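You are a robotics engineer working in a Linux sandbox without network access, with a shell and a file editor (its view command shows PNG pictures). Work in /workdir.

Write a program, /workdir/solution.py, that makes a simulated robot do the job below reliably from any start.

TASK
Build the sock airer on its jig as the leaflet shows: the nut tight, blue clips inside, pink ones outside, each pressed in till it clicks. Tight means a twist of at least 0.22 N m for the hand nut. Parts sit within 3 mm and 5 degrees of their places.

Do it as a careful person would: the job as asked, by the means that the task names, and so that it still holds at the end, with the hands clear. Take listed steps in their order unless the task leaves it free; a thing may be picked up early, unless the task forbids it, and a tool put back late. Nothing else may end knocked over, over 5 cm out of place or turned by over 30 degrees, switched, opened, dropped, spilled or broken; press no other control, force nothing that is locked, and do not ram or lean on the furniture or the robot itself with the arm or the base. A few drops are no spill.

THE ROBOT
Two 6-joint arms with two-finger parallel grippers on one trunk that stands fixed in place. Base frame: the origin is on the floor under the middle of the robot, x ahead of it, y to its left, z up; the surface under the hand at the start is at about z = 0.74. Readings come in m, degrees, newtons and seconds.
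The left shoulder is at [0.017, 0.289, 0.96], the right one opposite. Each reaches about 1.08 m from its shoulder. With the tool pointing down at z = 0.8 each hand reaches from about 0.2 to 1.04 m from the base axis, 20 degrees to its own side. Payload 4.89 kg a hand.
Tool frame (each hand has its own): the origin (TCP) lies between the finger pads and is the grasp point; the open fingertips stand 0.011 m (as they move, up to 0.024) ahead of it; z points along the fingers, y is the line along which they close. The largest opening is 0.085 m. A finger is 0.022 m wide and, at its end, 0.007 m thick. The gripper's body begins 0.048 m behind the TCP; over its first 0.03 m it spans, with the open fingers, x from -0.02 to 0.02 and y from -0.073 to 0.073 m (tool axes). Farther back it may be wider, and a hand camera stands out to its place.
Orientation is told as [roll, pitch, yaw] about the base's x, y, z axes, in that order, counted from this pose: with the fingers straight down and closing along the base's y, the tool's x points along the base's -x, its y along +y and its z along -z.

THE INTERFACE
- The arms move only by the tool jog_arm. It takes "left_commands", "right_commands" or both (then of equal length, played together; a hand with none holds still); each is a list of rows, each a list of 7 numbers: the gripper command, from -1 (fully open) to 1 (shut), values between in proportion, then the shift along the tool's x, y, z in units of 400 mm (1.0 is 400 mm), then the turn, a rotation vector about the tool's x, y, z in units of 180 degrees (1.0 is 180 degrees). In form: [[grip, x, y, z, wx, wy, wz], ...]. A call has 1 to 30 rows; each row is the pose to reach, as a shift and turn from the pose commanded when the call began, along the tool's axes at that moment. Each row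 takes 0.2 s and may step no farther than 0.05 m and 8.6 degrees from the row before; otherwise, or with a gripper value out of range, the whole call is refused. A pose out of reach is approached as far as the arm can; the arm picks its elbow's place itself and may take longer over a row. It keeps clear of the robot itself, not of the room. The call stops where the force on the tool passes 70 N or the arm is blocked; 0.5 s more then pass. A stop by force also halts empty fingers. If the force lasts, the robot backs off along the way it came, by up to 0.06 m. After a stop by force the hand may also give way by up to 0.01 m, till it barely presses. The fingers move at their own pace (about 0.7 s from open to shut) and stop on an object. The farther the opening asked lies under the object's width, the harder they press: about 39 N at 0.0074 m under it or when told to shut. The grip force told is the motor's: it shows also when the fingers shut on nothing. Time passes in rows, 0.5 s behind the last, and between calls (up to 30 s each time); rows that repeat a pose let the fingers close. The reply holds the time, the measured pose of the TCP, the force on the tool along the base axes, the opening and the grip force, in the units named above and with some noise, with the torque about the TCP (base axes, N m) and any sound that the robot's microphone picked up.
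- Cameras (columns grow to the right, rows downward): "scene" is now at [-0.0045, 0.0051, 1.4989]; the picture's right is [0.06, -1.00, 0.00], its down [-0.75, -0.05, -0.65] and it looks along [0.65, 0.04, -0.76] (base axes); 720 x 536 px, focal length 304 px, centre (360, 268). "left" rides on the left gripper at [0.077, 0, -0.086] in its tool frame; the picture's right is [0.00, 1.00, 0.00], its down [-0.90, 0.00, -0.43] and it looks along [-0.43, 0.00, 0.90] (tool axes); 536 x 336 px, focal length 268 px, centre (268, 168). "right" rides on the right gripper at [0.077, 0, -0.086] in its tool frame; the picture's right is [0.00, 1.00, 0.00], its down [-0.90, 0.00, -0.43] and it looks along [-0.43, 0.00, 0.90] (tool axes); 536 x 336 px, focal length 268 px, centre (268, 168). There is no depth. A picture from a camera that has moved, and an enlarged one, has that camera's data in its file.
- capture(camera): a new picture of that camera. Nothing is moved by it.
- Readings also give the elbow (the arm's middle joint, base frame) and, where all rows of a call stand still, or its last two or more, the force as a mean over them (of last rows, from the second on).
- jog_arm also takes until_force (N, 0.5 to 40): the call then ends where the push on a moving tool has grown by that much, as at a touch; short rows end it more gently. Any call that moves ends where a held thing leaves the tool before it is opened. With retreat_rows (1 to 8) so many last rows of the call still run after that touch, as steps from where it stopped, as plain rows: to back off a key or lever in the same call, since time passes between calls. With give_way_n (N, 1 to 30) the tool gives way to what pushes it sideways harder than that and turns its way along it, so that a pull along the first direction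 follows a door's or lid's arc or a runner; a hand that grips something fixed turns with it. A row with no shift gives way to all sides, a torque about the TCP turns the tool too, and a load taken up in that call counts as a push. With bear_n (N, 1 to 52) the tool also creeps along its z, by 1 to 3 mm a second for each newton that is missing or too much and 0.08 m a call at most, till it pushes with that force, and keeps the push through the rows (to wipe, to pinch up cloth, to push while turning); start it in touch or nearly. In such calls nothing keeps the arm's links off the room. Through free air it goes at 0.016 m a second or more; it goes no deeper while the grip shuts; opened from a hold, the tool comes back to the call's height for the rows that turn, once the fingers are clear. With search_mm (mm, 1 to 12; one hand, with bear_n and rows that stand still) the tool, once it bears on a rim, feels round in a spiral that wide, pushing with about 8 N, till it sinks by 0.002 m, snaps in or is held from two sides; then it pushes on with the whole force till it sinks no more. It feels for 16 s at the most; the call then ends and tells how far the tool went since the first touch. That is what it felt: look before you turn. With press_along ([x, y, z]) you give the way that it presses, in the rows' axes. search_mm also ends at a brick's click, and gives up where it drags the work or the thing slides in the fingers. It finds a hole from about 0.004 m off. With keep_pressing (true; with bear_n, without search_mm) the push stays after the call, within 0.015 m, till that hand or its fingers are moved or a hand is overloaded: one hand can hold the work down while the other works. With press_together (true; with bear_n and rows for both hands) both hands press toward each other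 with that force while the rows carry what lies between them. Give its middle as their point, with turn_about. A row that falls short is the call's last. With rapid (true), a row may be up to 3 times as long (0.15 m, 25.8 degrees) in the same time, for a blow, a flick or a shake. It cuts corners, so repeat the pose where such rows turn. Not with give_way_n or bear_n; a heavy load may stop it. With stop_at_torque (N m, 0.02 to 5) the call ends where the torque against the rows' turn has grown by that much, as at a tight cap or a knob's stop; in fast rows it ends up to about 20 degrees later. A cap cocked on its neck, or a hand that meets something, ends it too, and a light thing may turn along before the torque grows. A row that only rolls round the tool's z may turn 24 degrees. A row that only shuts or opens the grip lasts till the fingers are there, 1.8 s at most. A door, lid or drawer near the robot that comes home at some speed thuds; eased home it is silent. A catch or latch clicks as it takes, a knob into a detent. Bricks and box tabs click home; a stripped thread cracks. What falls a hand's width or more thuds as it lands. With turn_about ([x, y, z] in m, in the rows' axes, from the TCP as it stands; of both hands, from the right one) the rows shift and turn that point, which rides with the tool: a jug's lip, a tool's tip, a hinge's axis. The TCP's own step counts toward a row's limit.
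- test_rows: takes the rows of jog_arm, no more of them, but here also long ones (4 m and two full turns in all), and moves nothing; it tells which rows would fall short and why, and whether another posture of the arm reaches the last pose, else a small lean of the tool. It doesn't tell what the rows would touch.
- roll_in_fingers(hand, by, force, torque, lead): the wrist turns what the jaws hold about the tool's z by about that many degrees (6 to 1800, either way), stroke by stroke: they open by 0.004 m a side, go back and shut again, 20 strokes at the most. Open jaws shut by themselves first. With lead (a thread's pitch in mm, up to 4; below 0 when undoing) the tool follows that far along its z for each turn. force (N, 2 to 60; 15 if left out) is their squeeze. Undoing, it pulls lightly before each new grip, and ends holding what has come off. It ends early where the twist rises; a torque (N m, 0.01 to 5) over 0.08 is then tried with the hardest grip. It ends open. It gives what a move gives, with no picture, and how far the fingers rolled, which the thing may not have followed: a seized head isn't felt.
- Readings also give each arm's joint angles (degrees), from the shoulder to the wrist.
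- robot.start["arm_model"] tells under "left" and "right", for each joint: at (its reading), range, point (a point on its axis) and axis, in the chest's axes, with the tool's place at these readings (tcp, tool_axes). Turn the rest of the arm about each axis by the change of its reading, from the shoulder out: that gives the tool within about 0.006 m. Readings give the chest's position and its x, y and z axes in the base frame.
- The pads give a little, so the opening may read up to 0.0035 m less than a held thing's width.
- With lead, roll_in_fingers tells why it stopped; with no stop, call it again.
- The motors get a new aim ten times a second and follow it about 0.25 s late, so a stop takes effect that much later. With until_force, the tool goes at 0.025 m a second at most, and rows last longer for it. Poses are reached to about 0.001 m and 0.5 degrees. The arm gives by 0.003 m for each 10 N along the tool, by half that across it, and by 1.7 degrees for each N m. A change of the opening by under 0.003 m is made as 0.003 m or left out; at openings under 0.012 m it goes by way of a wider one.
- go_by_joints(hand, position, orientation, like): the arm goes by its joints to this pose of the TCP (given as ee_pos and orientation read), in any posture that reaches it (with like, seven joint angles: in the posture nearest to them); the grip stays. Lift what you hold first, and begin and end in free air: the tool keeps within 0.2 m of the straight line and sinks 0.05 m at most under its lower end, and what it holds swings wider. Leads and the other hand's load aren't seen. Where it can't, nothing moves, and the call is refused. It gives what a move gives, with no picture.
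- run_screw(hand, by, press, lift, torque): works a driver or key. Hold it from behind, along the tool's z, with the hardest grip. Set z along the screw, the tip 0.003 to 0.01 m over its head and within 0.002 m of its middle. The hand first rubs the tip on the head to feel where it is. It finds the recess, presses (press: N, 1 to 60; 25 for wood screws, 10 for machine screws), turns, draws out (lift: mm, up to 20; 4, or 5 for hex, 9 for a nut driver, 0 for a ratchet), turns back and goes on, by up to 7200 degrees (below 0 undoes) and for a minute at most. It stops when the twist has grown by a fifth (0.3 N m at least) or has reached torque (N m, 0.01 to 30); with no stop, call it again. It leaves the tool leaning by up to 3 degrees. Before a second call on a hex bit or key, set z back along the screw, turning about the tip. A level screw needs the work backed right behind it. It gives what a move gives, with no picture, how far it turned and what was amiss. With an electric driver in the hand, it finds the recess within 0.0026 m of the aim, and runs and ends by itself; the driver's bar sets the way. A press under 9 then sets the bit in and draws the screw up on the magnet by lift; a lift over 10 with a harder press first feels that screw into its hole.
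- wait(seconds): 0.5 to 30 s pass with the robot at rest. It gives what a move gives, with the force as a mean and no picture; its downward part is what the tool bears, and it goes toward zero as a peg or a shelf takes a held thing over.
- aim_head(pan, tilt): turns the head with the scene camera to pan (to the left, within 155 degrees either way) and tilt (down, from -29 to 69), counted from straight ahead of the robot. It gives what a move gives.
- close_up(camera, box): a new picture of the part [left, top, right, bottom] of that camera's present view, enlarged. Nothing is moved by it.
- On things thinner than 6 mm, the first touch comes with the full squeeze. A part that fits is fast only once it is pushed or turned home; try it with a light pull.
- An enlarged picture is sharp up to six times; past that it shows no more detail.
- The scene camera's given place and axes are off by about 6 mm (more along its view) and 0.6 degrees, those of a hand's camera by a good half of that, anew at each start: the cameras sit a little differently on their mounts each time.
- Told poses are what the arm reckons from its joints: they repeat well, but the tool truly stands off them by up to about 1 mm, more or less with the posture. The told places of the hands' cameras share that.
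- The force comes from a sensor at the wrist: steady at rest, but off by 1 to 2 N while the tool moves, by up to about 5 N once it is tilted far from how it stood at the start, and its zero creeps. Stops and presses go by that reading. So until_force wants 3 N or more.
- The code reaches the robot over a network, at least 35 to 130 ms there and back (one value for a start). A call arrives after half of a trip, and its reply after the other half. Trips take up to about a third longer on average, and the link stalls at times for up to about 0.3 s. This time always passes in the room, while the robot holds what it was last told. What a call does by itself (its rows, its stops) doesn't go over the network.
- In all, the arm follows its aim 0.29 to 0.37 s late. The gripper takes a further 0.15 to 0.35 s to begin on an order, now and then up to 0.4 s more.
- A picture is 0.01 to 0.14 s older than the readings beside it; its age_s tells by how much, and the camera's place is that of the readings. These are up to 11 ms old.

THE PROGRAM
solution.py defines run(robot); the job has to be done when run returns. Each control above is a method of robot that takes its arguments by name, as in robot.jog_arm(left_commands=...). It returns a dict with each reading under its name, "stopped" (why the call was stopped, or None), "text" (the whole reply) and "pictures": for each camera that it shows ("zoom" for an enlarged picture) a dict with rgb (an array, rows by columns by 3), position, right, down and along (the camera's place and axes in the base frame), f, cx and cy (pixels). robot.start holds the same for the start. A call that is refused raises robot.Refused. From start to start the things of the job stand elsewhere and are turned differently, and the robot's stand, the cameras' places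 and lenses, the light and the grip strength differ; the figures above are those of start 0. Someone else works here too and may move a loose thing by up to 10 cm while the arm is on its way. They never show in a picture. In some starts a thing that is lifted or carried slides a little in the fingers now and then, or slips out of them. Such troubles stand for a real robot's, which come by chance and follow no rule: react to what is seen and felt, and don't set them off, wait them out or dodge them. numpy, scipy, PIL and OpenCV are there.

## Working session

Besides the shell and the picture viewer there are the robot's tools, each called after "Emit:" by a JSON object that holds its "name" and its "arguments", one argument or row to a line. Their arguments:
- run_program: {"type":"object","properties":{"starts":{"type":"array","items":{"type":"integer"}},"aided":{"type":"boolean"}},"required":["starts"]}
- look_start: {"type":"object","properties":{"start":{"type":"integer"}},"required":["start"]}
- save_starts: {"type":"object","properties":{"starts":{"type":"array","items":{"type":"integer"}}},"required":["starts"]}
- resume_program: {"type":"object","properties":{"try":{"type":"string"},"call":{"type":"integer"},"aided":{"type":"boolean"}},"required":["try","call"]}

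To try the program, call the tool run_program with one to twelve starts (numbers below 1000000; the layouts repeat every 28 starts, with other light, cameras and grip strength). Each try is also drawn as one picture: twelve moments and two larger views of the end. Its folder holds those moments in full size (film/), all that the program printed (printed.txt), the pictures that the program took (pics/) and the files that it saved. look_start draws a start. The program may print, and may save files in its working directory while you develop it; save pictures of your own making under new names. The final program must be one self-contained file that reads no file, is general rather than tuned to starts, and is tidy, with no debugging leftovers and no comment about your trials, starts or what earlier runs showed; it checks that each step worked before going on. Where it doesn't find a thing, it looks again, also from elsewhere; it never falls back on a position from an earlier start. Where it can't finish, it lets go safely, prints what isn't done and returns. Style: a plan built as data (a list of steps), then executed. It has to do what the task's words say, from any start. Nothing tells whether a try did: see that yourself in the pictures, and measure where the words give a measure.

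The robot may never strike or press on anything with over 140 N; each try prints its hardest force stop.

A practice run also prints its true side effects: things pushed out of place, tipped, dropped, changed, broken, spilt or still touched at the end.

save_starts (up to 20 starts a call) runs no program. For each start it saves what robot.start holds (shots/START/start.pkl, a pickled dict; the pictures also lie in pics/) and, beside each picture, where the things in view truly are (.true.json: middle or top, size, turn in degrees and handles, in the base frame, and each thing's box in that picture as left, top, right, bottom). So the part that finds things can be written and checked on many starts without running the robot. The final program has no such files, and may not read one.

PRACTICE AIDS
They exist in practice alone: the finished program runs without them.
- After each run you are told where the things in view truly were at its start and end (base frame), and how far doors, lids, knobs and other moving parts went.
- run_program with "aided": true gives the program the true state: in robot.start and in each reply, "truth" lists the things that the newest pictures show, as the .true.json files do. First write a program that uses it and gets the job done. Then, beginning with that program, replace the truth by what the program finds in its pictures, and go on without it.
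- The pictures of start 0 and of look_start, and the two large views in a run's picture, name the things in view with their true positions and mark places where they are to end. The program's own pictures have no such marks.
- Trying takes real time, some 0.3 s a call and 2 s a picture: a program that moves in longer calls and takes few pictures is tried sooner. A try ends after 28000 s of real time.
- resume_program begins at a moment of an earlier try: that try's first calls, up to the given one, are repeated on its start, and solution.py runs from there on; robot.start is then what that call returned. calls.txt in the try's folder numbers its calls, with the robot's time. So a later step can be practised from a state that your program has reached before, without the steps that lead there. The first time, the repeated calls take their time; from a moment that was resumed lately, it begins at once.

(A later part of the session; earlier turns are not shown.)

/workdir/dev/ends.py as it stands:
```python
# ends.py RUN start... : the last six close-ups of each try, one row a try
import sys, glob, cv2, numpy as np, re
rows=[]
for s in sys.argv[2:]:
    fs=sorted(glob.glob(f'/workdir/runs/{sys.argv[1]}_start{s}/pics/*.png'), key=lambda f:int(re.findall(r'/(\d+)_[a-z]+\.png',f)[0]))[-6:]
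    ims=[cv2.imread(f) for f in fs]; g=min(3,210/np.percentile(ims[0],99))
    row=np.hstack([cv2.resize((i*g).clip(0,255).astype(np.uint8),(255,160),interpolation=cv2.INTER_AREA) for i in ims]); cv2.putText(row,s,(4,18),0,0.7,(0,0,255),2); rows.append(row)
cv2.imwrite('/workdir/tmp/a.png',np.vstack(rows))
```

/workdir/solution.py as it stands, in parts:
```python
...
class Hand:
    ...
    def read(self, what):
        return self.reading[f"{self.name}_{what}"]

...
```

View /workdir/runs/054_start149/film.png

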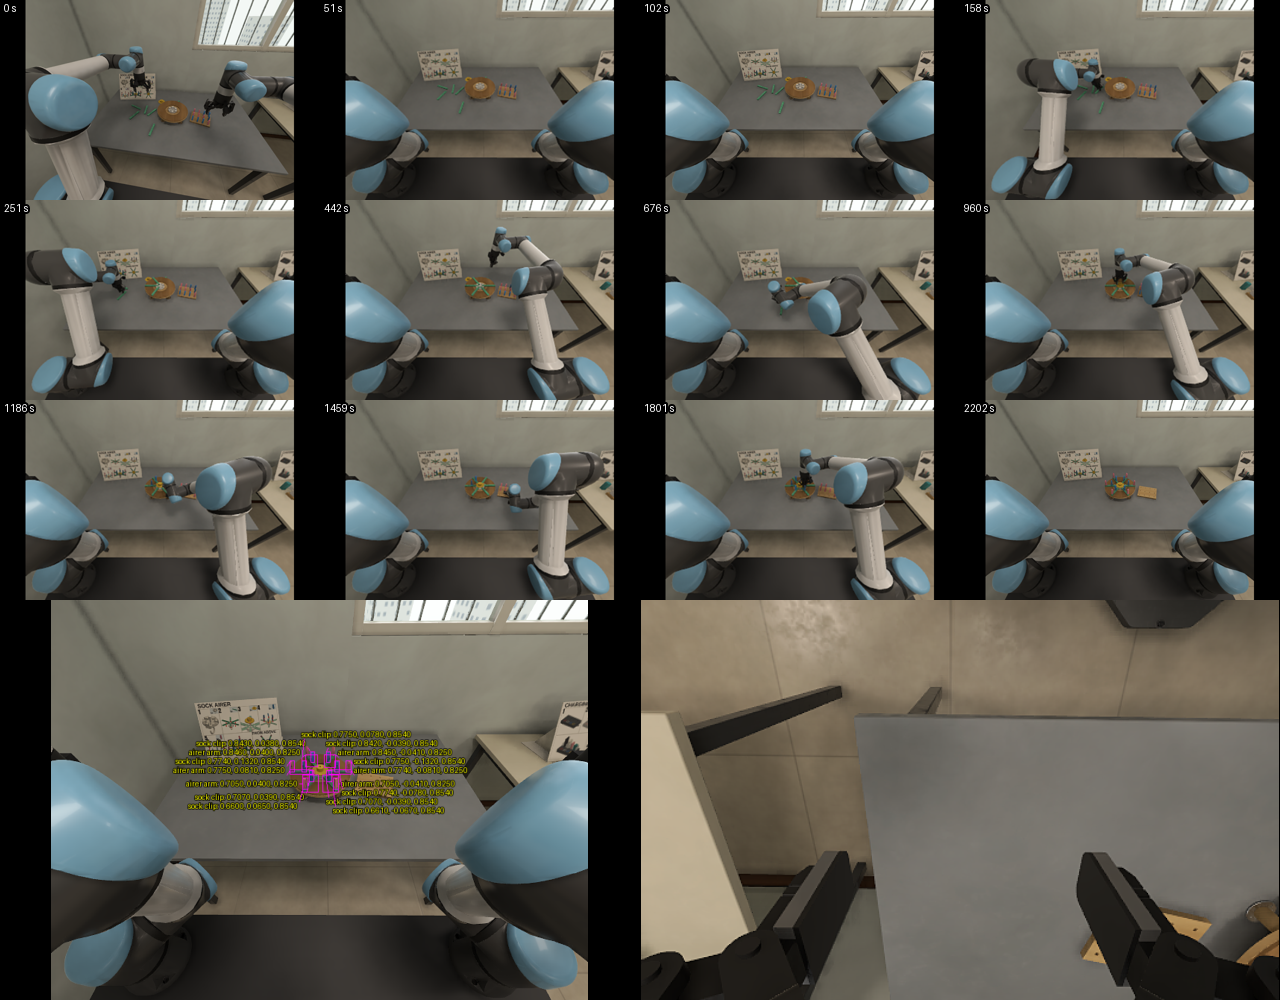

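```bash
cd /workdir && for r in runs/053_*; do echo ${r#runs/} clicks $(grep -ciE "heard.*(click|snap)" $r/log.txt) "|" $(grep "CALL roll_in" $r/log.txt | tail -1 | sed 's/.*}//' | cut -c1-170); done
python - <<'E'
s=open('/workdir/src/70_steps.py').read().rstrip('\n')+'\n\n\n'; open('/workdir/src/70_steps.py','w').write(s)
E
cat src/*.py > solution.py && python -c "import runpy; runpy.run_path('solution.py')" && cp solution.py tmp/solution_055.py && diff tmp/solution_054.py solution.py; python - <<'E'
import ast,re
s=open('/workdir/solution.py').read(); t=ast.parse(s)
names=[n.name for n in ast.walk(t) if isinstance(n,(ast.FunctionDef,ast.ClassDef))]+[x.id for n in t.body if isinstance(n,ast.Assign) for tt in n.targets for x in ast.walk(tt) if isinstance(x,ast.Name)]
print('unused:',[n for n in names if len(re.findall(r'\b'+n+r'\b',s))<2 and not n.startswith('__')], 'long:', [i for i,l in enumerate(s.split('\n')) if len(l)>120 or l!=l.rstrip()])
E
```

```text
053_start198 clicks 12 | fingers rolled: 350.0 | strokes: 5 | stopped: the twist at the wrist rose to the torque asked for [0.775, 0.0505, 0.8623] [-0.3, 0.4, -41.7] [1.1, 0.5, 0.8] [-0.08, 0.18
053_start201 clicks 12 | fingers rolled: 377.0 | strokes: 5 | stopped: the twist at the wrist rose to the torque asked for [0.7754, 0.0008, 0.8615] [0.1, 0.4, 58.8] [-0.6, 0.0, 0.0] [-0.06, -0.1
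053_start203 clicks 12 | fingers rolled: 377.0 | strokes: 5 | stopped: the twist at the wrist rose to the torque asked for [0.826, -0.0506, 0.8617] [0.3, -0.2, 49.4] [0.7, 0.0, -1.0] [0.01, 0.08
053_start204 clicks 12 | fingers rolled: 375.0 | strokes: 5 | stopped: the twist at the wrist rose to the torque asked for [0.6252, -0.0991, 0.8621] [-0.2, 0.2, 54.9] [0.2, 0.6, 0.9] [-0.08, 0.0
053_start205 clicks 12 | fingers rolled: 375.0 | strokes: 5 | stopped: the twist at the wrist rose to the torque asked for [0.7756, -0.0004, 0.8623] [-0.2, 0.0, 54.1] [0.0, 0.7, -0.4] [-0.09, 0.
053_start206 clicks 12 | fingers rolled: 376.0 | strokes: 5 | stopped: the twist at the wrist rose to the torque asked for [0.625, -0.1005, 0.862] [0.0, 0.7, 49.5] [0.8, 0.2, 0.2] [-0.04, 0.12,
053_start207 clicks 12 | fingers rolled: 375.0 | strokes: 5 | stopped: the twist at the wrist rose to the torque asked for [0.7248, -0.0496, 0.8619] [0.2, -0.5, 53.7] [-0.4, 1.0, 0.4] [-0.11, -0
053_start209 clicks 12 | fingers rolled: 376.0 | strokes: 5 | stopped: the twist at the wrist rose to the torque asked for [0.6751, 0.05, 0.8622] [0.0, 0.6, 14.5] [0.2, 0.1, 0.0] [-0.03, 0.02, -
053_start210 clicks 12 | fingers rolled: 371.0 | strokes: 5 | stopped: the twist at the wrist rose to the torque asked for [0.7242, -0.001, 0.8621] [-0.1, -0.1, -55.6] [0.6, -0.6, 0.7] [0.09, 0.
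053_start216 clicks 12 | fingers rolled: 380.0 | strokes: 5 | stopped: the twist at the wrist rose to the torque asked for [0.6752, 0.1002, 0.8628] [-0.2, 0.2, 10.7] [-0.2, 0.3, 0.3] [-0.03, 0.0
053_start90 clicks 12 | fingers rolled: 377.0 | strokes: 5 | stopped: the twist at the wrist rose to the torque asked for [0.626, -0.1007, 0.8638] [-0.2, 0.9, 54.9] [0.2, -1.1, -0.3] [0.18, 0.0
053_start96 clicks 12 | fingers rolled: 381.0 | strokes: 5 | stopped: the twist at the wrist rose to the torque asked for [0.7751, -0.0008, 0.8619] [0.2, 0.5, 50.5] [-0.2, -0.6, 0.3] [0.09, -0.
1969a1970,1971
> 
> 
unused: ['run', 'BOARD_HALVES'] long: []
```

Emit:
{"name": "run_program", "arguments": {
  "starts": [154,155,156,157,158,159,161,162,163,164,165,166]
}}

```text
start 154: the program ran to its end; ended at 1241 s after 572 calls; force stops 0; side effects: none; picture: runs/055_start154/film.png
truly, at the start (base frame, m): airer arm middle [0.744, 0.197, 0.747], turned -91.0 degrees; airer arm middle [0.692, 0.197, 0.747], turned -104.0 degrees; airer arm middle [0.787, 0.524, 0.747], turned 23.0 degrees; airer arm middle [0.768, 0.324, 0.747], turned 21.0 degrees; airer arm middle [0.617, 0.437, 0.747], turned -86.0 degrees; airer arm middle [0.574, 0.318, 0.747], turned -17.0 degrees; sock clip middle [0.891, -0.318, 0.778], turned 2.0 degrees; sock clip middle [0.839, -0.32, 0.778], turned 2.0 degrees; sock clip middle [0.785, -0.276, 0.778], turned 2.0 degrees; sock clip middle [0.889, -0.272, 0.778], turned 2.0 degrees; sock clip middle [0.782, -0.184, 0.778], turned 2.0 degrees; sock clip middle [0.784, -0.23, 0.778], turned 2.0 degrees; sock clip middle [0.834, -0.182, 0.778], turned 2.0 degrees; sock clip middle [0.837, -0.274, 0.778], turned 2.0 degrees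; sock clip middle [0.888, -0.226, 0.778], turned 2.0 degrees; sock clip middle [0.836, -0.228, 0.778], turned 2.0 degrees
truly, at the end (base frame, m): airer arm middle [0.796, -0.041, 0.825], turned -30.0 degrees; airer arm middle [0.796, 0.041, 0.825], turned 31.0 degrees; airer arm middle [0.725, -0.081, 0.825], turned -90.0 degrees; airer arm middle [0.726, 0.081, 0.825], turned 90.0 degrees; airer arm middle [0.656, -0.04, 0.825], turned -150.0 degrees; airer arm middle [0.656, 0.041, 0.825], turned 150.0 degrees; sock clip middle [0.725, -0.078, 0.854], turned 90.0 degrees; sock clip middle [0.658, -0.038, 0.854], turned 30.0 degrees; sock clip middle [0.726, 0.078, 0.854], turned 90.0 degrees; sock clip middle [0.659, 0.039, 0.854], turned -31.0 degrees; sock clip middle [0.793, -0.039, 0.854], turned -31.0 degrees; sock clip middle [0.793, 0.04, 0.854], turned 31.0 degrees; sock clip middle [0.84, -0.067, 0.854], turned -31.0 degrees; sock clip middle [0.611, -0.065, 0.854], turned 29.0 degrees; sock clip middle [0.612, 0.067, 0.854], turned -31.0 degrees; sock clip middle [0.726, 0.132, 0.854], turned 90.0 degrees
The airer is built.

start 155: the program ran to its end; ended at 1053 s after 443 calls; force stops 0; side effects: none; picture: runs/055_start155/film.png
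truly, at the start (base frame, m): airer arm middle [0.691, 0.172, 0.747], turned -174.0 degrees; airer arm middle [0.523, 0.421, 0.747], turned -153.0 degrees; airer arm middle [0.653, 0.243, 0.747], turned 26.0 degrees; airer arm middle [0.615, 0.31, 0.747], turned 2.0 degrees; airer arm middle [0.759, 0.345, 0.747], turned 7.0 degrees; airer arm middle [0.74, 0.464, 0.747], turned -133.0 degrees; sock clip middle [0.662, -0.361, 0.778], turned -28.0 degrees; sock clip middle [0.616, -0.336, 0.778], turned -28.0 degrees; sock clip middle [0.593, -0.271, 0.778], turned -28.0 degrees; sock clip middle [0.684, -0.321, 0.778], turned -28.0 degrees; sock clip middle [0.636, -0.19, 0.778], turned -28.0 degrees; sock clip middle [0.615, -0.231, 0.778], turned -28.0 degrees; sock clip middle [0.682, -0.215, 0.778], turned -28.0 degrees; sock clip middle [0.638, -0.296, 0.778], turned -28.0 degrees; sock clip middle [0.706, -0.28, 0.778], turned -28.0 degrees; sock clip middle [0.66, -0.256, 0.778], turned -28.0 degrees
truly, at the end (base frame, m): airer arm middle [0.674, -0.081, 0.825], turned -90.0 degrees; airer arm middle [0.605, 0.041, 0.825], turned 150.0 degrees; airer arm middle [0.745, -0.041, 0.825], turned -30.0 degrees; airer arm middle [0.745, 0.04, 0.825], turned 30.0 degrees; airer arm middle [0.675, 0.081, 0.825], turned 90.0 degrees; airer arm middle [0.605, -0.04, 0.825], turned -150.0 degrees; sock clip middle [0.674, -0.078, 0.854], turned -90.0 degrees; sock clip middle [0.607, -0.039, 0.854], turned 30.0 degrees; sock clip middle [0.675, 0.078, 0.854], turned -90.0 degrees; sock clip middle [0.608, 0.039, 0.854], turned -30.0 degrees; sock clip middle [0.742, -0.039, 0.854], turned -30.0 degrees; sock clip middle [0.743, 0.038, 0.854], turned 30.0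 degrees; sock clip middle [0.789, -0.066, 0.854], turned -30.0 degrees; sock clip middle [0.561, 0.066, 0.854], turned -31.0 degrees; sock clip middle [0.674, -0.132, 0.854], turned -90.0 degrees; sock clip middle [0.675, 0.132, 0.854], turned -90.0 degrees
The airer is built.

start 156: the program ran to its end; ended at 1102 s after 495 calls; force stops 0; side effects: none; picture: runs/055_start156/film.png
truly, at the start (base frame, m): airer arm middle [0.573, 0.28, 0.747], turned 19.0 degrees; airer arm middle [0.562, 0.363, 0.747], turned -1.0 degrees; airer arm middle [0.657, 0.572, 0.747], turned -74.0 degrees; airer arm middle [0.648, 0.42, 0.747], turned 6.0 degrees; airer arm middle [0.642, 0.463, 0.747], turned 4.0 degrees; airer arm middle [0.436, 0.46, 0.747], turned -78.0 degrees; sock clip middle [0.618, -0.221, 0.778], turned 36.0 degrees; sock clip middle [0.576, -0.251, 0.778], turned 36.0 degrees; sock clip middle [0.507, -0.244, 0.778], turned 36.0 degrees; sock clip middle [0.591, -0.183, 0.778], turned 36.0 degrees; sock clip middle [0.453, -0.17, 0.778], turned 36.0 degrees; sock clip middle [0.48, -0.207, 0.778], turned 36.0 degrees; sock clip middle [0.495, -0.139, 0.778], turned 36.0 degrees; sock clip middle [0.549, -0.214, 0.778], turned 36.0 degrees; sock clip middle [0.564, -0.146, 0.778], turned 36.0 degrees; sock clip middle [0.522, -0.177, 0.778], turned 36.0 degrees
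truly, at the end (base frame, m): airer arm middle [0.624, 0.019, 0.825], turned -91.0 degrees; airer arm middle [0.695, 0.059, 0.825], turned -29.0 degrees; airer arm middle [0.555, 0.06, 0.825], turned -150.0 degrees; airer arm middle [0.695, 0.14, 0.825], turned 30.0 degrees; airer arm middle [0.625, 0.181, 0.825], turned 90.0 degrees; airer arm middle [0.555, 0.14, 0.825], turned 151.0 degrees; sock clip middle [0.693, 0.139, 0.854], turned 30.0 degrees; sock clip middle [0.624, 0.022, 0.854], turned 89.0 degrees; sock clip middle [0.557, 0.061, 0.854], turned 31.0 degrees; sock clip middle [0.692, 0.061, 0.854], turned -30.0 degrees; sock clip middle [0.625, 0.178, 0.854], turned 91.0 degrees; sock clip middle [0.558, 0.139, 0.854], turned 151.0 degrees; sock clip middle [0.625, 0.232, 0.854], turned 90.0 degrees; sock clip middle [0.511, 0.034, 0.854], turned 30.0 degrees; sock clip middle [0.739, 0.166, 0.854], turned 30.0 degrees; sock clip middle [0.511, 0.165, 0.854], turned 151.0 degrees
The airer is built.

start 157: the program ran to its end; ended at 1211 s after 522 calls; force stops 0; side effects: none; picture: runs/055_start157/film.png
truly, at the start (base frame, m): airer arm middle [0.458, 0.011, 0.747], turned -165.0 degrees; airer arm middle [0.777, 0.107, 0.747], turned 112.0 degrees; airer arm middle [0.625, 0.103, 0.747], turned 160.0 degrees; airer arm middle [0.633, 0.408, 0.747], turned 22.0 degrees; airer arm middle [0.581, 0.199, 0.747], turned -17.0 degrees; airer arm middle [0.65, 0.302, 0.747], turned -20.0 degrees; sock clip middle [0.666, -0.465, 0.778], turned -33.0 degrees; sock clip middle [0.622, -0.437, 0.778], turned -33.0 degrees; sock clip middle [0.604, -0.369, 0.778], turned -33.0 degrees; sock clip middle [0.691,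 -0.427, 0.778], turned -33.0 degrees; sock clip middle [0.655, -0.293, 0.778], turned -33.0 degrees; sock clip middle [0.63, -0.331, 0.778], turned -33.0 degrees; sock clip middle [0.698, -0.321, 0.778], turned -33.0 degrees; sock clip middle [0.648, -0.398, 0.778], turned -33.0 degrees; sock clip middle [0.716, -0.388, 0.778], turned -33.0 degrees; sock clip middle [0.673, -0.36, 0.778], turned -33.0 degrees
truly, at the end (base frame, m): airer arm middle [0.676, -0.019, 0.825], turned 90.0 degrees; airer arm middle [0.606, -0.059, 0.825], turned 150.0 degrees; airer arm middle [0.746, -0.059, 0.825], turned 30.0 degrees; airer arm middle [0.745, -0.141, 0.825], turned -30.0 degrees; airer arm middle [0.605, -0.14, 0.825], turned -150.0 degrees; airer arm middle [0.675, -0.181, 0.825], turned -90.0 degrees; sock clip middle [0.743, -0.139, 0.854], turned -30.0 degrees; sock clip middle [0.607, -0.138, 0.854], turned 30.0 degrees; sock clip middle [0.608, -0.06, 0.854], turned -30.0 degrees; sock clip middle [0.675, -0.178, 0.854], turned -90.0 degrees; sock clip middle [0.743, -0.061, 0.854], turned 30.0 degrees; sock clip middle [0.676, -0.022, 0.854], turned -90.0 degrees; sock clip middle [0.79, -0.034, 0.854], turned 30.0 degrees; sock clip middle [0.789, -0.166, 0.854], turned -30.0 degrees; sock clip middle [0.675, -0.232, 0.854], turned -90.0 degrees; sock clip middle [0.562, -0.033, 0.854], turned -30.0 degrees
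fit arm 1: stopped in row 7 (left hand): the held thing left the tool; the commanded pose is now the measured one
The airer is built.

start 158: the program ran to its end; ended at 1403 s after 690 calls; force stops 0; side effects: none; picture: runs/055_start158/film.png
truly, at the start (base frame, m): airer arm middle [0.638, 0.127, 0.747], turned -173.0 degrees; airer arm middle [0.903, 0.284, 0.747], turned 111.0 degrees; airer arm middle [0.607, 0.222, 0.747], turned 174.0 degrees; airer arm middle [0.856, 0.472, 0.747], turned 144.0 degrees; airer arm middle [0.743, 0.377, 0.747], turned -177.0 degrees; airer arm middle [0.781, 0.319, 0.747], turned -13.0 degrees; sock clip middle [0.736, -0.262, 0.778], turned 31.0 degrees; sock clip middle [0.691, -0.289, 0.778], turned 31.0 degrees; sock clip middle [0.623, -0.276, 0.778], turned 31.0 degrees; sock clip middle [0.712, -0.223, 0.778], turned 31.0 degrees; sock clip middle [0.576, -0.197, 0.778], turned 31.0 degrees; sock clip middle [0.599, -0.237, 0.778], turned 31.0 degrees; sock clip middle [0.62, -0.17, 0.778], turned 31.0 degrees; sock clip middle [0.667, -0.25, 0.778], turned 31.0 degrees; sock clip middle [0.688, -0.183, 0.778], turned 31.0 degrees; sock clip middle [0.644, -0.21, 0.778], turned 31.0 degrees
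truly, at the end (base frame, m): airer arm middle [0.775, 0.081, 0.825], turned 90.0 degrees; airer arm middle [0.775, -0.081, 0.825], turned -90.0 degrees; airer arm middle [0.844, -0.042, 0.825], turned -31.0 degrees; airer arm middle [0.704, -0.041, 0.825], turned -149.0 degrees; airer arm middle [0.705, 0.041, 0.825], turned 150.0 degrees; airer arm middle [0.846, 0.04, 0.825], turned 29.0 degrees; sock clip middle [0.843, 0.038, 0.854], turned 29.0 degrees; sock clip middle [0.707, -0.039, 0.854], turned 30.0 degrees; sock clip middle [0.775, -0.078, 0.854], turned 90.0 degrees; sock clip middle [0.842, -0.04, 0.854], turned -31.0 degrees; sock clip middle [0.775, 0.078, 0.854], turned 90.0 degrees; sock clip middle [0.708, 0.04, 0.854], turned -30.0 degrees; sock clip middle [0.89, 0.065, 0.854], turned 29.0 degrees; sock clip middle [0.661, -0.067, 0.854], turned 31.0 degrees; sock clip middle [0.775, 0.132, 0.854], turned 91.0 degrees; sock clip middle [0.661, 0.067, 0.854], turned -30.0 degrees
The airer is built.

start 159: the program ran to its end; ended at 1229 s after 589 calls; force stops 0; side effects: none; picture: runs/055_start159/film.png
truly, at the start (base frame, m): airer arm middle [0.551, 0.167, 0.747], turned 11.0 degrees; airer arm middle [0.407, 0.237, 0.747], turned -134.0 degrees; airer arm middle [0.544, 0.29, 0.747], turned 20.0 degrees; airer arm middle [0.724, 0.283, 0.747], turned -19.0 degrees; airer arm middle [0.564, 0.42, 0.747], turned -12.0 degrees; airer arm middle [0.612, 0.546, 0.747], turned -5.0 degrees; sock clip middle [0.523, -0.323, 0.778], turned -30.0 degrees; sock clip middle [0.479, -0.296, 0.778], turned -30.0 degrees; sock clip middle [0.457, -0.23, 0.778], turned -30.0 degrees; sock clip middle [0.547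, -0.283, 0.778], turned -30.0 degrees; sock clip middle [0.504, -0.151, 0.778], turned -30.0 degrees; sock clip middle [0.48, -0.191, 0.778], turned -30.0 degrees; sock clip middle [0.549, -0.177, 0.778], turned -30.0 degrees; sock clip middle [0.502, -0.257, 0.778], turned -30.0 degrees; sock clip middle [0.57, -0.243, 0.778], turned -30.0 degrees; sock clip middle [0.525, -0.217, 0.778], turned -30.0 degrees
truly, at the end (base frame, m): airer arm middle [0.625, -0.081, 0.825], turned -89.0 degrees; airer arm middle [0.625, 0.081, 0.825], turned 91.0 degrees; airer arm middle [0.695, 0.04, 0.825], turned 30.0 degrees; airer arm middle [0.695, -0.04, 0.825], turned -29.0 degrees; airer arm middle [0.555, 0.039, 0.825], turned 151.0 degrees; airer arm middle [0.555, -0.041, 0.825], turned -150.0 degrees; sock clip middle [0.625, -0.078, 0.854], turned -89.0 degrees; sock clip middle [0.557, -0.039, 0.854], turned 30.0 degrees; sock clip middle [0.625, 0.078, 0.854], turned -89.0 degrees; sock clip middle [0.557, 0.038, 0.854], turned -29.0 degrees; sock clip middle [0.693, -0.039, 0.854], turned -29.0 degrees; sock clip middle [0.693, 0.039, 0.854], turned 31.0 degrees; sock clip middle [0.739, 0.066, 0.854], turned 31.0 degrees; sock clip middle [0.51, -0.066, 0.854], turned 30.0 degrees; sock clip middle [0.51, 0.064, 0.854], turned -29.0 degrees; sock clip middle [0.624, 0.132, 0.854], turned -89.0 degrees
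The airer is built.

start 161: the program ran to its end; ended at 1122 s after 435 calls; force stops 0; side effects: none; picture: runs/055_start161/film.png
truly, at the start (base frame, m): airer arm middle [0.959, 0.124, 0.747], turned -45.0 degrees; airer arm middle [0.642, 0.331, 0.747], turned -42.0 degrees; airer arm middle [0.748, 0.535, 0.747], turned 102.0 degrees; airer arm middle [0.593, 0.518, 0.747], turned -32.0 degrees; airer arm middle [0.714, 0.432, 0.747], turned 12.0 degrees; airer arm middle [0.81, 0.382, 0.747], turned 88.0 degrees; sock clip middle [0.905, -0.231, 0.778], turned 7.0 degrees; sock clip middle [0.853, -0.237, 0.778], turned 7.0 degrees; sock clip middle [0.796, -0.198, 0.778], turned 7.0 degrees; sock clip middle [0.899, -0.186, 0.778], turned 7.0 degrees; sock clip middle [0.785, -0.107, 0.778], turned 7.0 degrees; sock clip middle [0.79, -0.152, 0.778], turned 7.0 degrees; sock clip middle [0.837, -0.1, 0.778], turned 7.0 degrees; sock clip middle [0.848, -0.192, 0.778], turned 7.0 degrees; sock clip middle [0.894, -0.14, 0.778], turned 7.0 degrees; sock clip middle [0.842, -0.146, 0.778], turned 7.0 degrees
truly, at the end (base frame, m): airer arm middle [0.726, -0.031, 0.825], turned -88.0 degrees; airer arm middle [0.795, 0.009, 0.825], turned -30.0 degrees; airer arm middle [0.655, 0.008, 0.825], turned -148.0 degrees; airer arm middle [0.655, 0.089, 0.825], turned 151.0 degrees; airer arm middle [0.724, 0.131, 0.825], turned 91.0 degrees; airer arm middle [0.795, 0.09, 0.825], turned 30.0 degrees; sock clip middle [0.658, 0.01, 0.854], turned 32.0 degrees; sock clip middle [0.657, 0.088, 0.854], turned -29.0 degrees; sock clip middle [0.793, 0.089, 0.854], turned 30.0 degrees; sock clip middle [0.724, 0.128, 0.854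], turned 91.0 degrees; sock clip middle [0.726, -0.028, 0.854], turned 92.0 degrees; sock clip middle [0.793, 0.011, 0.854], turned -29.0 degrees; sock clip middle [0.84, -0.016, 0.854], turned -29.0 degrees; sock clip middle [0.612, -0.019, 0.854], turned 32.0 degrees; sock clip middle [0.61, 0.114, 0.854], turned -29.0 degrees; sock clip middle [0.724, 0.182, 0.854], turned 91.0 degrees
fit blue clip 6: stopped in row 4 (right hand): the held thing left the tool; the commanded pose is now the measured one
fit pink clip 2: stopped in row 11 (right hand): the held thing left the tool; the commanded pose is now the measured one
fit pink clip 6: no hand can take the pink clip to its place
fit pink clip 6: no hand can take the pink clip to its place
fit pink clip 6: no hand can take the pink clip to its place
fit pink clip 6: no hand can take the pink clip to its place
fit pink clip 6: no hand can take the pink clip to its place
fit pink clip 6: no hand can take the pink clip to its place
fit pink clip 6: no hand can take the pink clip to its place
fit pink clip 6: no hand can take the pink clip to its place
Not done: fit pink clip 6, straighten the arms, check the clips

start 162: the program ran to its end; ended at 1142 s after 468 calls; force stops 0; side effects: none; picture: runs/055_start162/film.png
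truly, at the start (base frame, m): airer arm middle [0.67, 0.116, 0.747], turned 1.0 degrees; airer arm middle [0.401, 0.057, 0.747], turned -37.0 degrees; airer arm middle [0.696, 0.426, 0.747], turned 15.0 degrees; airer arm middle [0.681, 0.235, 0.747], turned 11.0 degrees; airer arm middle [0.547, 0.318, 0.747], turned -174.0 degrees; airer arm middle [0.418, 0.201, 0.747], turned -6.0 degrees; sock clip middle [0.821, -0.317, 0.778], turned 39.0 degrees; sock clip middle [0.781, -0.349, 0.778], turned 39.0 degrees; sock clip middle [0.711, -0.346, 0.778], turned 39.0 degrees; sock clip middle [0.793, -0.281, 0.778], turned 39.0 degrees; sock clip middle [0.654, -0.274, 0.778], turned 39.0 degrees; sock clip middle [0.683, -0.31, 0.778], turned 39.0 degrees; sock clip middle [0.694, -0.242, 0.778], turned 39.0 degrees; sock clip middle [0.752, -0.314, 0.778], turned 39.0 degrees; sock clip middle [0.764, -0.245, 0.778], turned 39.0 degrees; sock clip middle [0.723, -0.278, 0.778], turned 39.0 degrees
truly, at the end (base frame, m): airer arm middle [0.695, -0.091, 0.825], turned -30.0 degrees; airer arm middle [0.626, 0.031, 0.825], turned 90.0 degrees; airer arm middle [0.555, -0.09, 0.825], turned -150.0 degrees; airer arm middle [0.695, -0.01, 0.825], turned 30.0 degrees; airer arm middle [0.624, -0.131, 0.825], turned -90.0 degrees; airer arm middle [0.555, -0.009, 0.825], turned 150.0 degrees; sock clip middle [0.692, -0.09, 0.854], turned -30.0 degrees; sock clip middle [0.624, -0.128, 0.854], turned 90.0 degrees; sock clip middle [0.557, -0.089, 0.854], turned 30.0 degrees; sock clip middle [0.558, -0.011, 0.854], turned 151.0 degrees; sock clip middle [0.693, -0.012, 0.854], turned 30.0 degrees; sock clip middle [0.626, 0.028, 0.854], turned 90.0 degrees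; sock clip middle [0.626, 0.082, 0.854], turned 90.0 degrees; sock clip middle [0.624, -0.182, 0.854], turned 89.0 degrees; sock clip middle [0.511, -0.116, 0.854], turned 30.0 degrees; sock clip middle [0.511, 0.016, 0.854], turned 150.0 degrees
fit arm 6: stopped in row 4 (left hand): the held thing left the tool; the commanded pose is now the measured one
The airer is built.

start 163: the program ran to its end; ended at 1023 s after 442 calls; force stops 0; side effects: none; picture: runs/055_start163/film.png
truly, at the start (base frame, m): airer arm middle [0.844, -0.103, 0.747], turned -68.0 degrees; airer arm middle [0.38, 0.165, 0.747], turned 79.0 degrees; airer arm middle [0.463, 0.131, 0.747], turned 48.0 degrees; airer arm middle [0.729, 0.352, 0.747], turned 89.0 degrees; airer arm middle [0.522, 0.282, 0.747], turned 22.0 degrees; airer arm middle [0.602, 0.442, 0.747], turned 47.0 degrees; sock clip middle [0.782, -0.388, 0.778], turned -20.0 degrees; sock clip middle [0.733, -0.371, 0.778], turned -20.0 degrees; sock clip middle [0.699, -0.31, 0.778], turned -20.0 degrees; sock clip middle [0.797, -0.345, 0.778], turned -20.0 degrees; sock clip middle [0.73, -0.223, 0.778], turned -20.0 degrees; sock clip middle [0.715, -0.267, 0.778], turned -20.0 degrees; sock clip middle [0.779, -0.241, 0.778], turned -20.0 degrees; sock clip middle [0.748, -0.327, 0.778], turned -20.0 degrees; sock clip middle [0.813, -0.302, 0.778], turned -20.0 degrees; sock clip middle [0.764, -0.284, 0.778], turned -20.0 degrees
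truly, at the end (base frame, m): airer arm middle [0.696, -0.091, 0.825], turned -30.0 degrees; airer arm middle [0.556, -0.01, 0.825], turned 150.0 degrees; airer arm middle [0.696, -0.01, 0.825], turned 30.0 degrees; airer arm middle [0.555, -0.09, 0.825], turned -150.0 degrees; airer arm middle [0.625, 0.031, 0.825], turned 91.0 degrees; airer arm middle [0.625, -0.131, 0.825], turned -90.0 degrees; sock clip middle [0.625, -0.128, 0.854], turned 90.0 degrees; sock clip middle [0.558, -0.011, 0.854], turned -30.0 degrees; sock clip middle [0.625, 0.028, 0.854], turned 91.0 degrees; sock clip middle [0.558, -0.089, 0.854], turned 30.0 degrees; sock clip middle [0.693, -0.09, 0.854], turned -30.0 degrees; sock clip middle [0.693, -0.011, 0.854], turned 30.0 degrees; sock clip middle [0.74, -0.117, 0.854], turned -30.0 degrees; sock clip middle [0.511, -0.116, 0.854], turned 30.0 degrees; sock clip middle [0.625, -0.182, 0.854], turned -90.0 degrees; sock clip middle [0.624, 0.082, 0.854], turned 91.0 degrees
The airer is built.

start 164: the program ran to its end; ended at 1164 s after 498 calls; force stops 0; side effects: none; picture: runs/055_start164/film.png
truly, at the start (base frame, m): airer arm middle [0.457, 0.162, 0.747], turned -69.0 degrees; airer arm middle [0.712, 0.244, 0.747], turned -43.0 degrees; airer arm middle [0.478, 0.308, 0.747], turned 14.0 degrees; airer arm middle [0.667, 0.354, 0.747], turned -30.0 degrees; airer arm middle [0.625, 0.486, 0.747], turned -138.0 degrees; airer arm middle [0.743, 0.485, 0.747], turned 112.0 degrees; sock clip middle [0.858, -0.205, 0.778], turned 27.0 degrees; sock clip middle [0.812, -0.229, 0.778], turned 27.0 degrees; sock clip middle [0.744, -0.212, 0.778], turned 27.0 degrees; sock clip middle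 [0.837, -0.164, 0.778], turned 27.0 degrees; sock clip middle [0.702, -0.13, 0.778], turned 27.0 degrees; sock clip middle [0.723, -0.171, 0.778], turned 27.0 degrees; sock clip middle [0.749, -0.106, 0.778], turned 27.0 degrees; sock clip middle [0.791, -0.188, 0.778], turned 27.0 degrees; sock clip middle [0.816, -0.123, 0.778], turned 27.0 degrees; sock clip middle [0.77, -0.147, 0.778], turned 27.0 degrees
truly, at the end (base frame, m): airer arm middle [0.675, 0.131, 0.825], turned 90.0 degrees; airer arm middle [0.744, 0.009, 0.825], turned -30.0 degrees; airer arm middle [0.605, 0.091, 0.825], turned 150.0 degrees; airer arm middle [0.745, 0.09, 0.825], turned 30.0 degrees; airer arm middle [0.604, 0.009, 0.825], turned -150.0 degrees; airer arm middle [0.674, -0.031, 0.825], turned -90.0 degrees; sock clip middle [0.674, -0.028, 0.854], turned 90.0 degrees; sock clip middle [0.607, 0.011, 0.854], turned 31.0 degrees; sock clip middle [0.608, 0.09, 0.854], turned -30.0 degrees; sock clip middle [0.675, 0.128, 0.854], turned 91.0 degrees; sock clip middle [0.743, 0.088, 0.854], turned 31.0 degrees; sock clip middle [0.742, 0.01, 0.854], turned -30.0 degrees; sock clip middle [0.674, -0.082, 0.854], turned 90.0 degrees; sock clip middle [0.675, 0.182, 0.854], turned 90.0 degrees; sock clip middle [0.788, -0.017, 0.854], turned -30.0 degrees; sock clip middle [0.79, 0.115, 0.854], turned 30.0 degrees
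The airer is built.

start 165: the program ran to its end; ended at 1118 s after 498 calls; force stops 0; side effects: none; picture: runs/055_start165/film.png
truly, at the start (base frame, m): airer arm middle [0.553, 0.184, 0.747], turned -89.0 degrees; airer arm middle [0.719, 0.24, 0.747], turned -57.0 degrees; airer arm middle [0.483, 0.282, 0.747], turned -4.0 degrees; airer arm middle [0.632, 0.325, 0.747], turned -2.0 degrees; airer arm middle [0.599, 0.399, 0.747], turned 172.0 degrees; airer arm middle [0.674, 0.496, 0.747], turned -167.0 degrees; sock clip middle [0.632, -0.348, 0.778], turned -11.0 degrees; sock clip middle [0.581, -0.338, 0.778], turned -11.0 degrees; sock clip middle [0.539, -0.283, 0.778], turned -11.0 degrees; sock clip middle [0.641, -0.303, 0.778], turned -11.0 degrees; sock clip middle [0.557, -0.192, 0.778], turned -11.0 degrees; sock clip middle [0.548, -0.237, 0.778], turned -11.0 degrees; sock clip middle [0.608, -0.203, 0.778], turned -11.0 degrees; sock clip middle [0.59, -0.293, 0.778], turned -11.0 degrees; sock clip middle [0.65, -0.258, 0.778], turned -11.0 degrees; sock clip middle [0.599, -0.248, 0.778], turned -11.0 degrees
truly, at the end (base frame, m): airer arm middle [0.695, -0.041, 0.825], turned -30.0 degrees; airer arm middle [0.695, 0.04, 0.825], turned 30.0 degrees; airer arm middle [0.556, 0.041, 0.825], turned 150.0 degrees; airer arm middle [0.626, 0.081, 0.825], turned 90.0 degrees; airer arm middle [0.555, -0.04, 0.825], turned -150.0 degrees; airer arm middle [0.624, -0.081, 0.825], turned -90.0 degrees; sock clip middle [0.624, -0.078, 0.854], turned 89.0 degrees; sock clip middle [0.557, -0.039, 0.854], turned 30.0 degrees; sock clip middle [0.626, 0.078, 0.854], turned 90.0 degrees; sock clip middle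 [0.558, 0.04, 0.854], turned -30.0 degrees; sock clip middle [0.692, -0.039, 0.854], turned -29.0 degrees; sock clip middle [0.693, 0.039, 0.854], turned 31.0 degrees; sock clip middle [0.739, 0.066, 0.854], turned 30.0 degrees; sock clip middle [0.511, -0.066, 0.854], turned 30.0 degrees; sock clip middle [0.512, 0.067, 0.854], turned -30.0 degrees; sock clip middle [0.626, 0.132, 0.854], turned 90.0 degrees
The airer is built.

start 166: the program ran to its end; ended at 1442 s after 670 calls; force stops 0; side effects: none; picture: runs/055_start166/film.png
truly, at the start (base frame, m): airer arm middle [0.437, 0.254, 0.747], turned 81.0 degrees; airer arm middle [0.684, 0.181, 0.747], turned 158.0 degrees; airer arm middle [0.873, 0.004, 0.747], turned -25.0 degrees; airer arm middle [0.797, 0.281, 0.747], turned 64.0 degrees; airer arm middle [0.543, 0.091, 0.747], turned -8.0 degrees; airer arm middle [0.606, 0.388, 0.747], turned -53.0 degrees; sock clip middle [0.6, -0.403, 0.778], turned -26.0 degrees; sock clip middle [0.554, -0.381, 0.778], turned -26.0 degrees; sock clip middle [0.527, -0.317, 0.778], turned -26.0 degrees; sock clip middle [0.62, -0.362, 0.778], turned -26.0 degrees; sock clip middle [0.566, -0.234, 0.778], turned -26.0 degrees; sock clip middle [0.547, -0.275, 0.778], turned -26.0 degrees; sock clip middle [0.613, -0.257, 0.778], turned -26.0 degrees; sock clip middle [0.574, -0.339, 0.778], turned -26.0 degrees; sock clip middle [0.64, -0.32, 0.778], turned -26.0 degrees; sock clip middle [0.593, -0.298, 0.778], turned -26.0 degrees
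truly, at the end (base frame, m): airer arm middle [0.605, -0.01, 0.825], turned 151.0 degrees; airer arm middle [0.746, -0.009, 0.825], turned 30.0 degrees; airer arm middle [0.675, -0.131, 0.825], turned -90.0 degrees; airer arm middle [0.675, 0.031, 0.825], turned 90.0 degrees; airer arm middle [0.746, -0.09, 0.825], turned -30.0 degrees; airer arm middle [0.606, -0.09, 0.825], turned -150.0 degrees; sock clip middle [0.675, -0.128, 0.854], turned -90.0 degrees; sock clip middle [0.608, -0.089, 0.854], turned 30.0 degrees; sock clip middle [0.675, 0.028, 0.854], turned 90.0 degrees; sock clip middle [0.607, -0.012, 0.854], turned -29.0 degrees; sock clip middle [0.743, -0.088, 0.854], turned -29.0 degrees; sock clip middle [0.743, -0.01, 0.854], turned 30.0 degrees; sock clip middle [0.79, 0.017, 0.854], turned 30.0 degrees; sock clip middle [0.561, -0.116, 0.854], turned 30.0 degrees; sock clip middle [0.56, 0.015, 0.854], turned -29.0 degrees; sock clip middle [0.675, 0.082, 0.854], turned 91.0 degrees
fit arm 5: stopped in row 7 (left hand): the held thing left the tool; the commanded pose is now the measured one
fit arm 5: stopped in row 14 (left hand): the held thing left the tool; the commanded pose is now the measured one
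fit arm 5: the green arm is not made out in the fingers
The airer is built.
```

```bash
cd /workdir && cmp solution.py tmp/solution_055.py && wc -l solution.py && python dev/ends.py 055 154 155 156 157 158 159 && ls runs/055_start161 runs/055_start161/pics | tail -40 && cat runs/055_start161/printed.txt
```

```text
2025 solution.py
340_zoom.json
340_zoom.png
343_zoom.json
343_zoom.png
349_zoom.json
349_zoom.png
360_zoom.json
360_zoom.png
366_zoom.json
366_zoom.png
376_zoom.json
376_zoom.png
387_right.json
387_right.png
390_zoom.json
390_zoom.png
392_zoom.json
392_zoom.png
394_zoom.json
394_zoom.png
396_zoom.json
396_zoom.png
398_zoom.json
398_zoom.png
403_zoom.json
403_zoom.png
410_zoom.json
410_zoom.png
420_zoom.json
420_zoom.png
426_zoom.json
426_zoom.png
434_zoom.json
434_zoom.png
441_zoom.json
441_zoom.png
450_zoom.json
450_zoom.png
458_zoom.json
458_zoom.png
fit blue clip 6: stopped in row 4 (right hand): the held thing left the tool; the commanded pose is now the measured one
fit pink clip 2: stopped in row 11 (right hand): the held thing left the tool; the commanded pose is now the measured one
fit pink clip 6: no hand can take the pink clip to its place
fit pink clip 6: no hand can take the pink clip to its place
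fit pink clip 6: no hand can take the pink clip to its place
fit pink clip 6: no hand can take the pink clip to its place
fit pink clip 6: no hand can take the pink clip to its place
fit pink clip 6: no hand can take the pink clip to its place
fit pink clip 6: no hand can take the pink clip to its place
fit pink clip 6: no hand can take the pink clip to its place
Not done: fit pink clip 6, straighten the arms, check the clips
```

View /workdir/tmp/a.png

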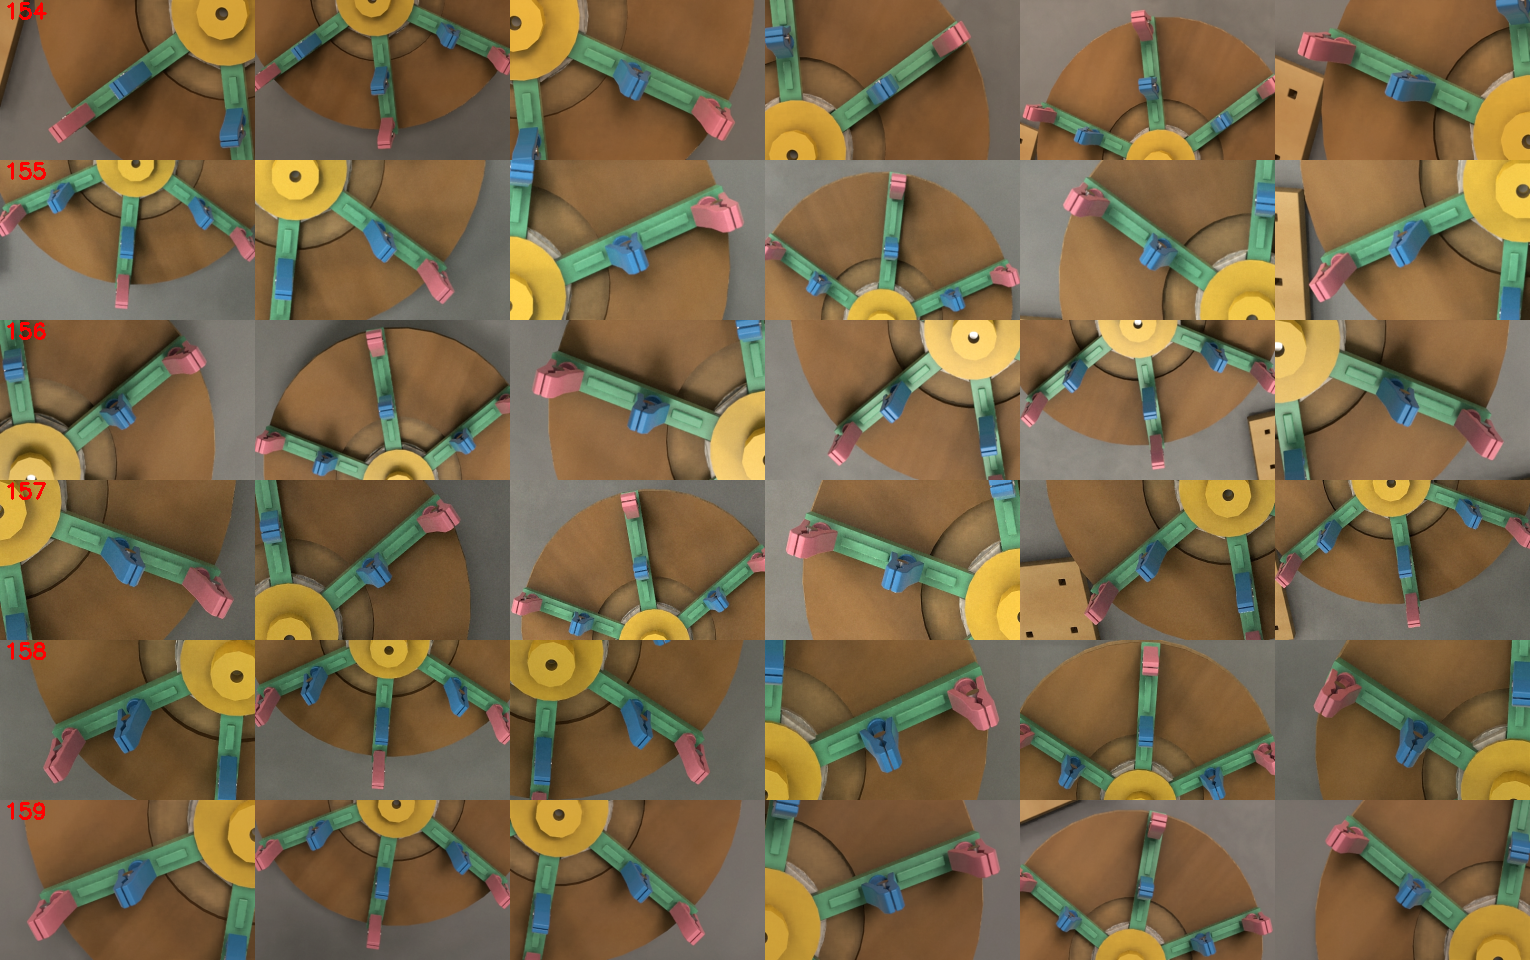

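```bash
cd /workdir && python dev/ends.py 055 162 163 164 165 166; ls runs/055_start161 runs/055_start161/film; tail -130 runs/055_start161/calls.txt | cut -c1-150
```

```text
runs/055_start161:
calls.txt
film
film.png
pics
printed.txt
solution.py

runs/055_start161/film:
00_0s.png
01_37s.png
02_78s.png
03_101s.png
04_134s.png
05_192s.png
06_275s.png
07_500s.png
08_716s.png
09_840s.png
10_991s.png
11_1122s.png
306 785.7 s close_up
307 786.9 s jog_arm
308 787.9 s jog_arm
309 788.8 s jog_arm
310 793.5 s jog_arm
311 797.2 s jog_arm
312 798.7 s jog_arm
313 800.5 s jog_arm
314 801.8 s jog_arm
315 806.5 s jog_arm
316 806.5 s close_up
317 807.5 s jog_arm
318 810.7 s jog_arm
319 812.5 s jog_arm
320 814.0 s jog_arm
321 816.9 s jog_arm
322 817.0 s close_up
323 818.2 s jog_arm
324 822.9 s jog_arm
325 826.8 s jog_arm
326 831.9 s jog_arm
327 833.4 s jog_arm
328 835.1 s jog_arm
329 836.9 s jog_arm
330 840.1 s jog_arm
331 840.2 s close_up
332 841.2 s jog_arm
333 842.1 s jog_arm
334 845.3 s jog_arm
335 847.0 s jog_arm
336 848.6 s jog_arm
337 851.8 s jog_arm
338 853.0 s wait
339 854.1 s wait
340 857.9 s jog_arm
341 859.8 s jog_arm
342 859.9 s capture
343 865.7 s jog_arm
344 871.3 s jog_arm
345 871.3 s close_up
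346 873.0 s jog_arm
347 873.0 s close_up
348 874.7 s jog_arm
349 874.7 s close_up
350 876.9 s jog_arm
351 877.0 s close_up
352 878.4 s jog_arm
353 878.5 s close_up
354 893.0 s jog_arm
355 900.0 s jog_arm
356 904.2 s jog_arm
357 904.3 s close_up
358 905.3 s jog_arm
359 906.3 s jog_arm
360 909.4 s jog_arm
361 911.2 s jog_arm
362 912.7 s jog_arm
363 918.5 s jog_arm
364 918.6 s close_up
365 919.9 s jog_arm
366 920.9 s jog_arm
367 925.5 s jog_arm
368 929.8 s jog_arm
369 931.3 s jog_arm
370 933.1 s jog_arm
371 936.5 s jog_arm
372 940.2 s jog_arm
373 940.3 s close_up
374 941.3 s jog_arm
375 944.5 s jog_arm
376 946.2 s jog_arm
377 947.7 s jog_arm
378 953.6 s jog_arm
379 953.6 s close_up
380 954.9 s jog_arm
381 959.4 s jog_arm
382 963.4 s jog_arm
383 965.0 s jog_arm
384 966.7 s jog_arm
385 970.2 s jog_arm
386 974.7 s jog_arm
387 974.8 s close_up
388 975.8 s jog_arm
389 976.8 s jog_arm
390 979.9 s jog_arm
391 981.7 s jog_arm
392 983.2 s jog_arm
393 989.3 s jog_arm
394 989.4 s close_up
395 990.6 s jog_arm
396 995.1 s jog_arm
397 998.7 s jog_arm
398 1000.2 s jog_arm
399 1002.0 s jog_arm
400 1005.4 s jog_arm
401 1009.7 s jog_arm
402 1009.8 s close_up
403 1010.8 s jog_arm
404 1011.7 s jog_arm
405 1012.7 s jog_arm
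406 1015.8 s jog_arm
407 1017.4 s jog_arm
408 1018.9 s jog_arm
409 1023.2 s jog_arm
410 1023.3 s close_up
411 1024.5 s jog_arm
412 1025.5 s jog_arm
413 1026.4 s jog_arm
414 1027.3 s jog_arm
415 1031.8 s jog_arm
416 1035.3 s jog_arm
417 1036.8 s jog_arm
418 1038.6 s jog_arm
419 1047.5 s wait
420 1048.5 s wait
421 1057.3 s wait
422 1058.4 s wait
423 1067.3 s wait
424 1068.4 s wait
425 1077.3 s wait
426 1078.4 s wait
427 1087.2 s wait
428 1088.2 s wait
429 1097.0 s wait
430 1098.1 s wait
431 1106.8 s wait
432 1107.9 s wait
433 1116.2 s wait
434 1117.3 s wait
435 1121.7 s jog_arm
```

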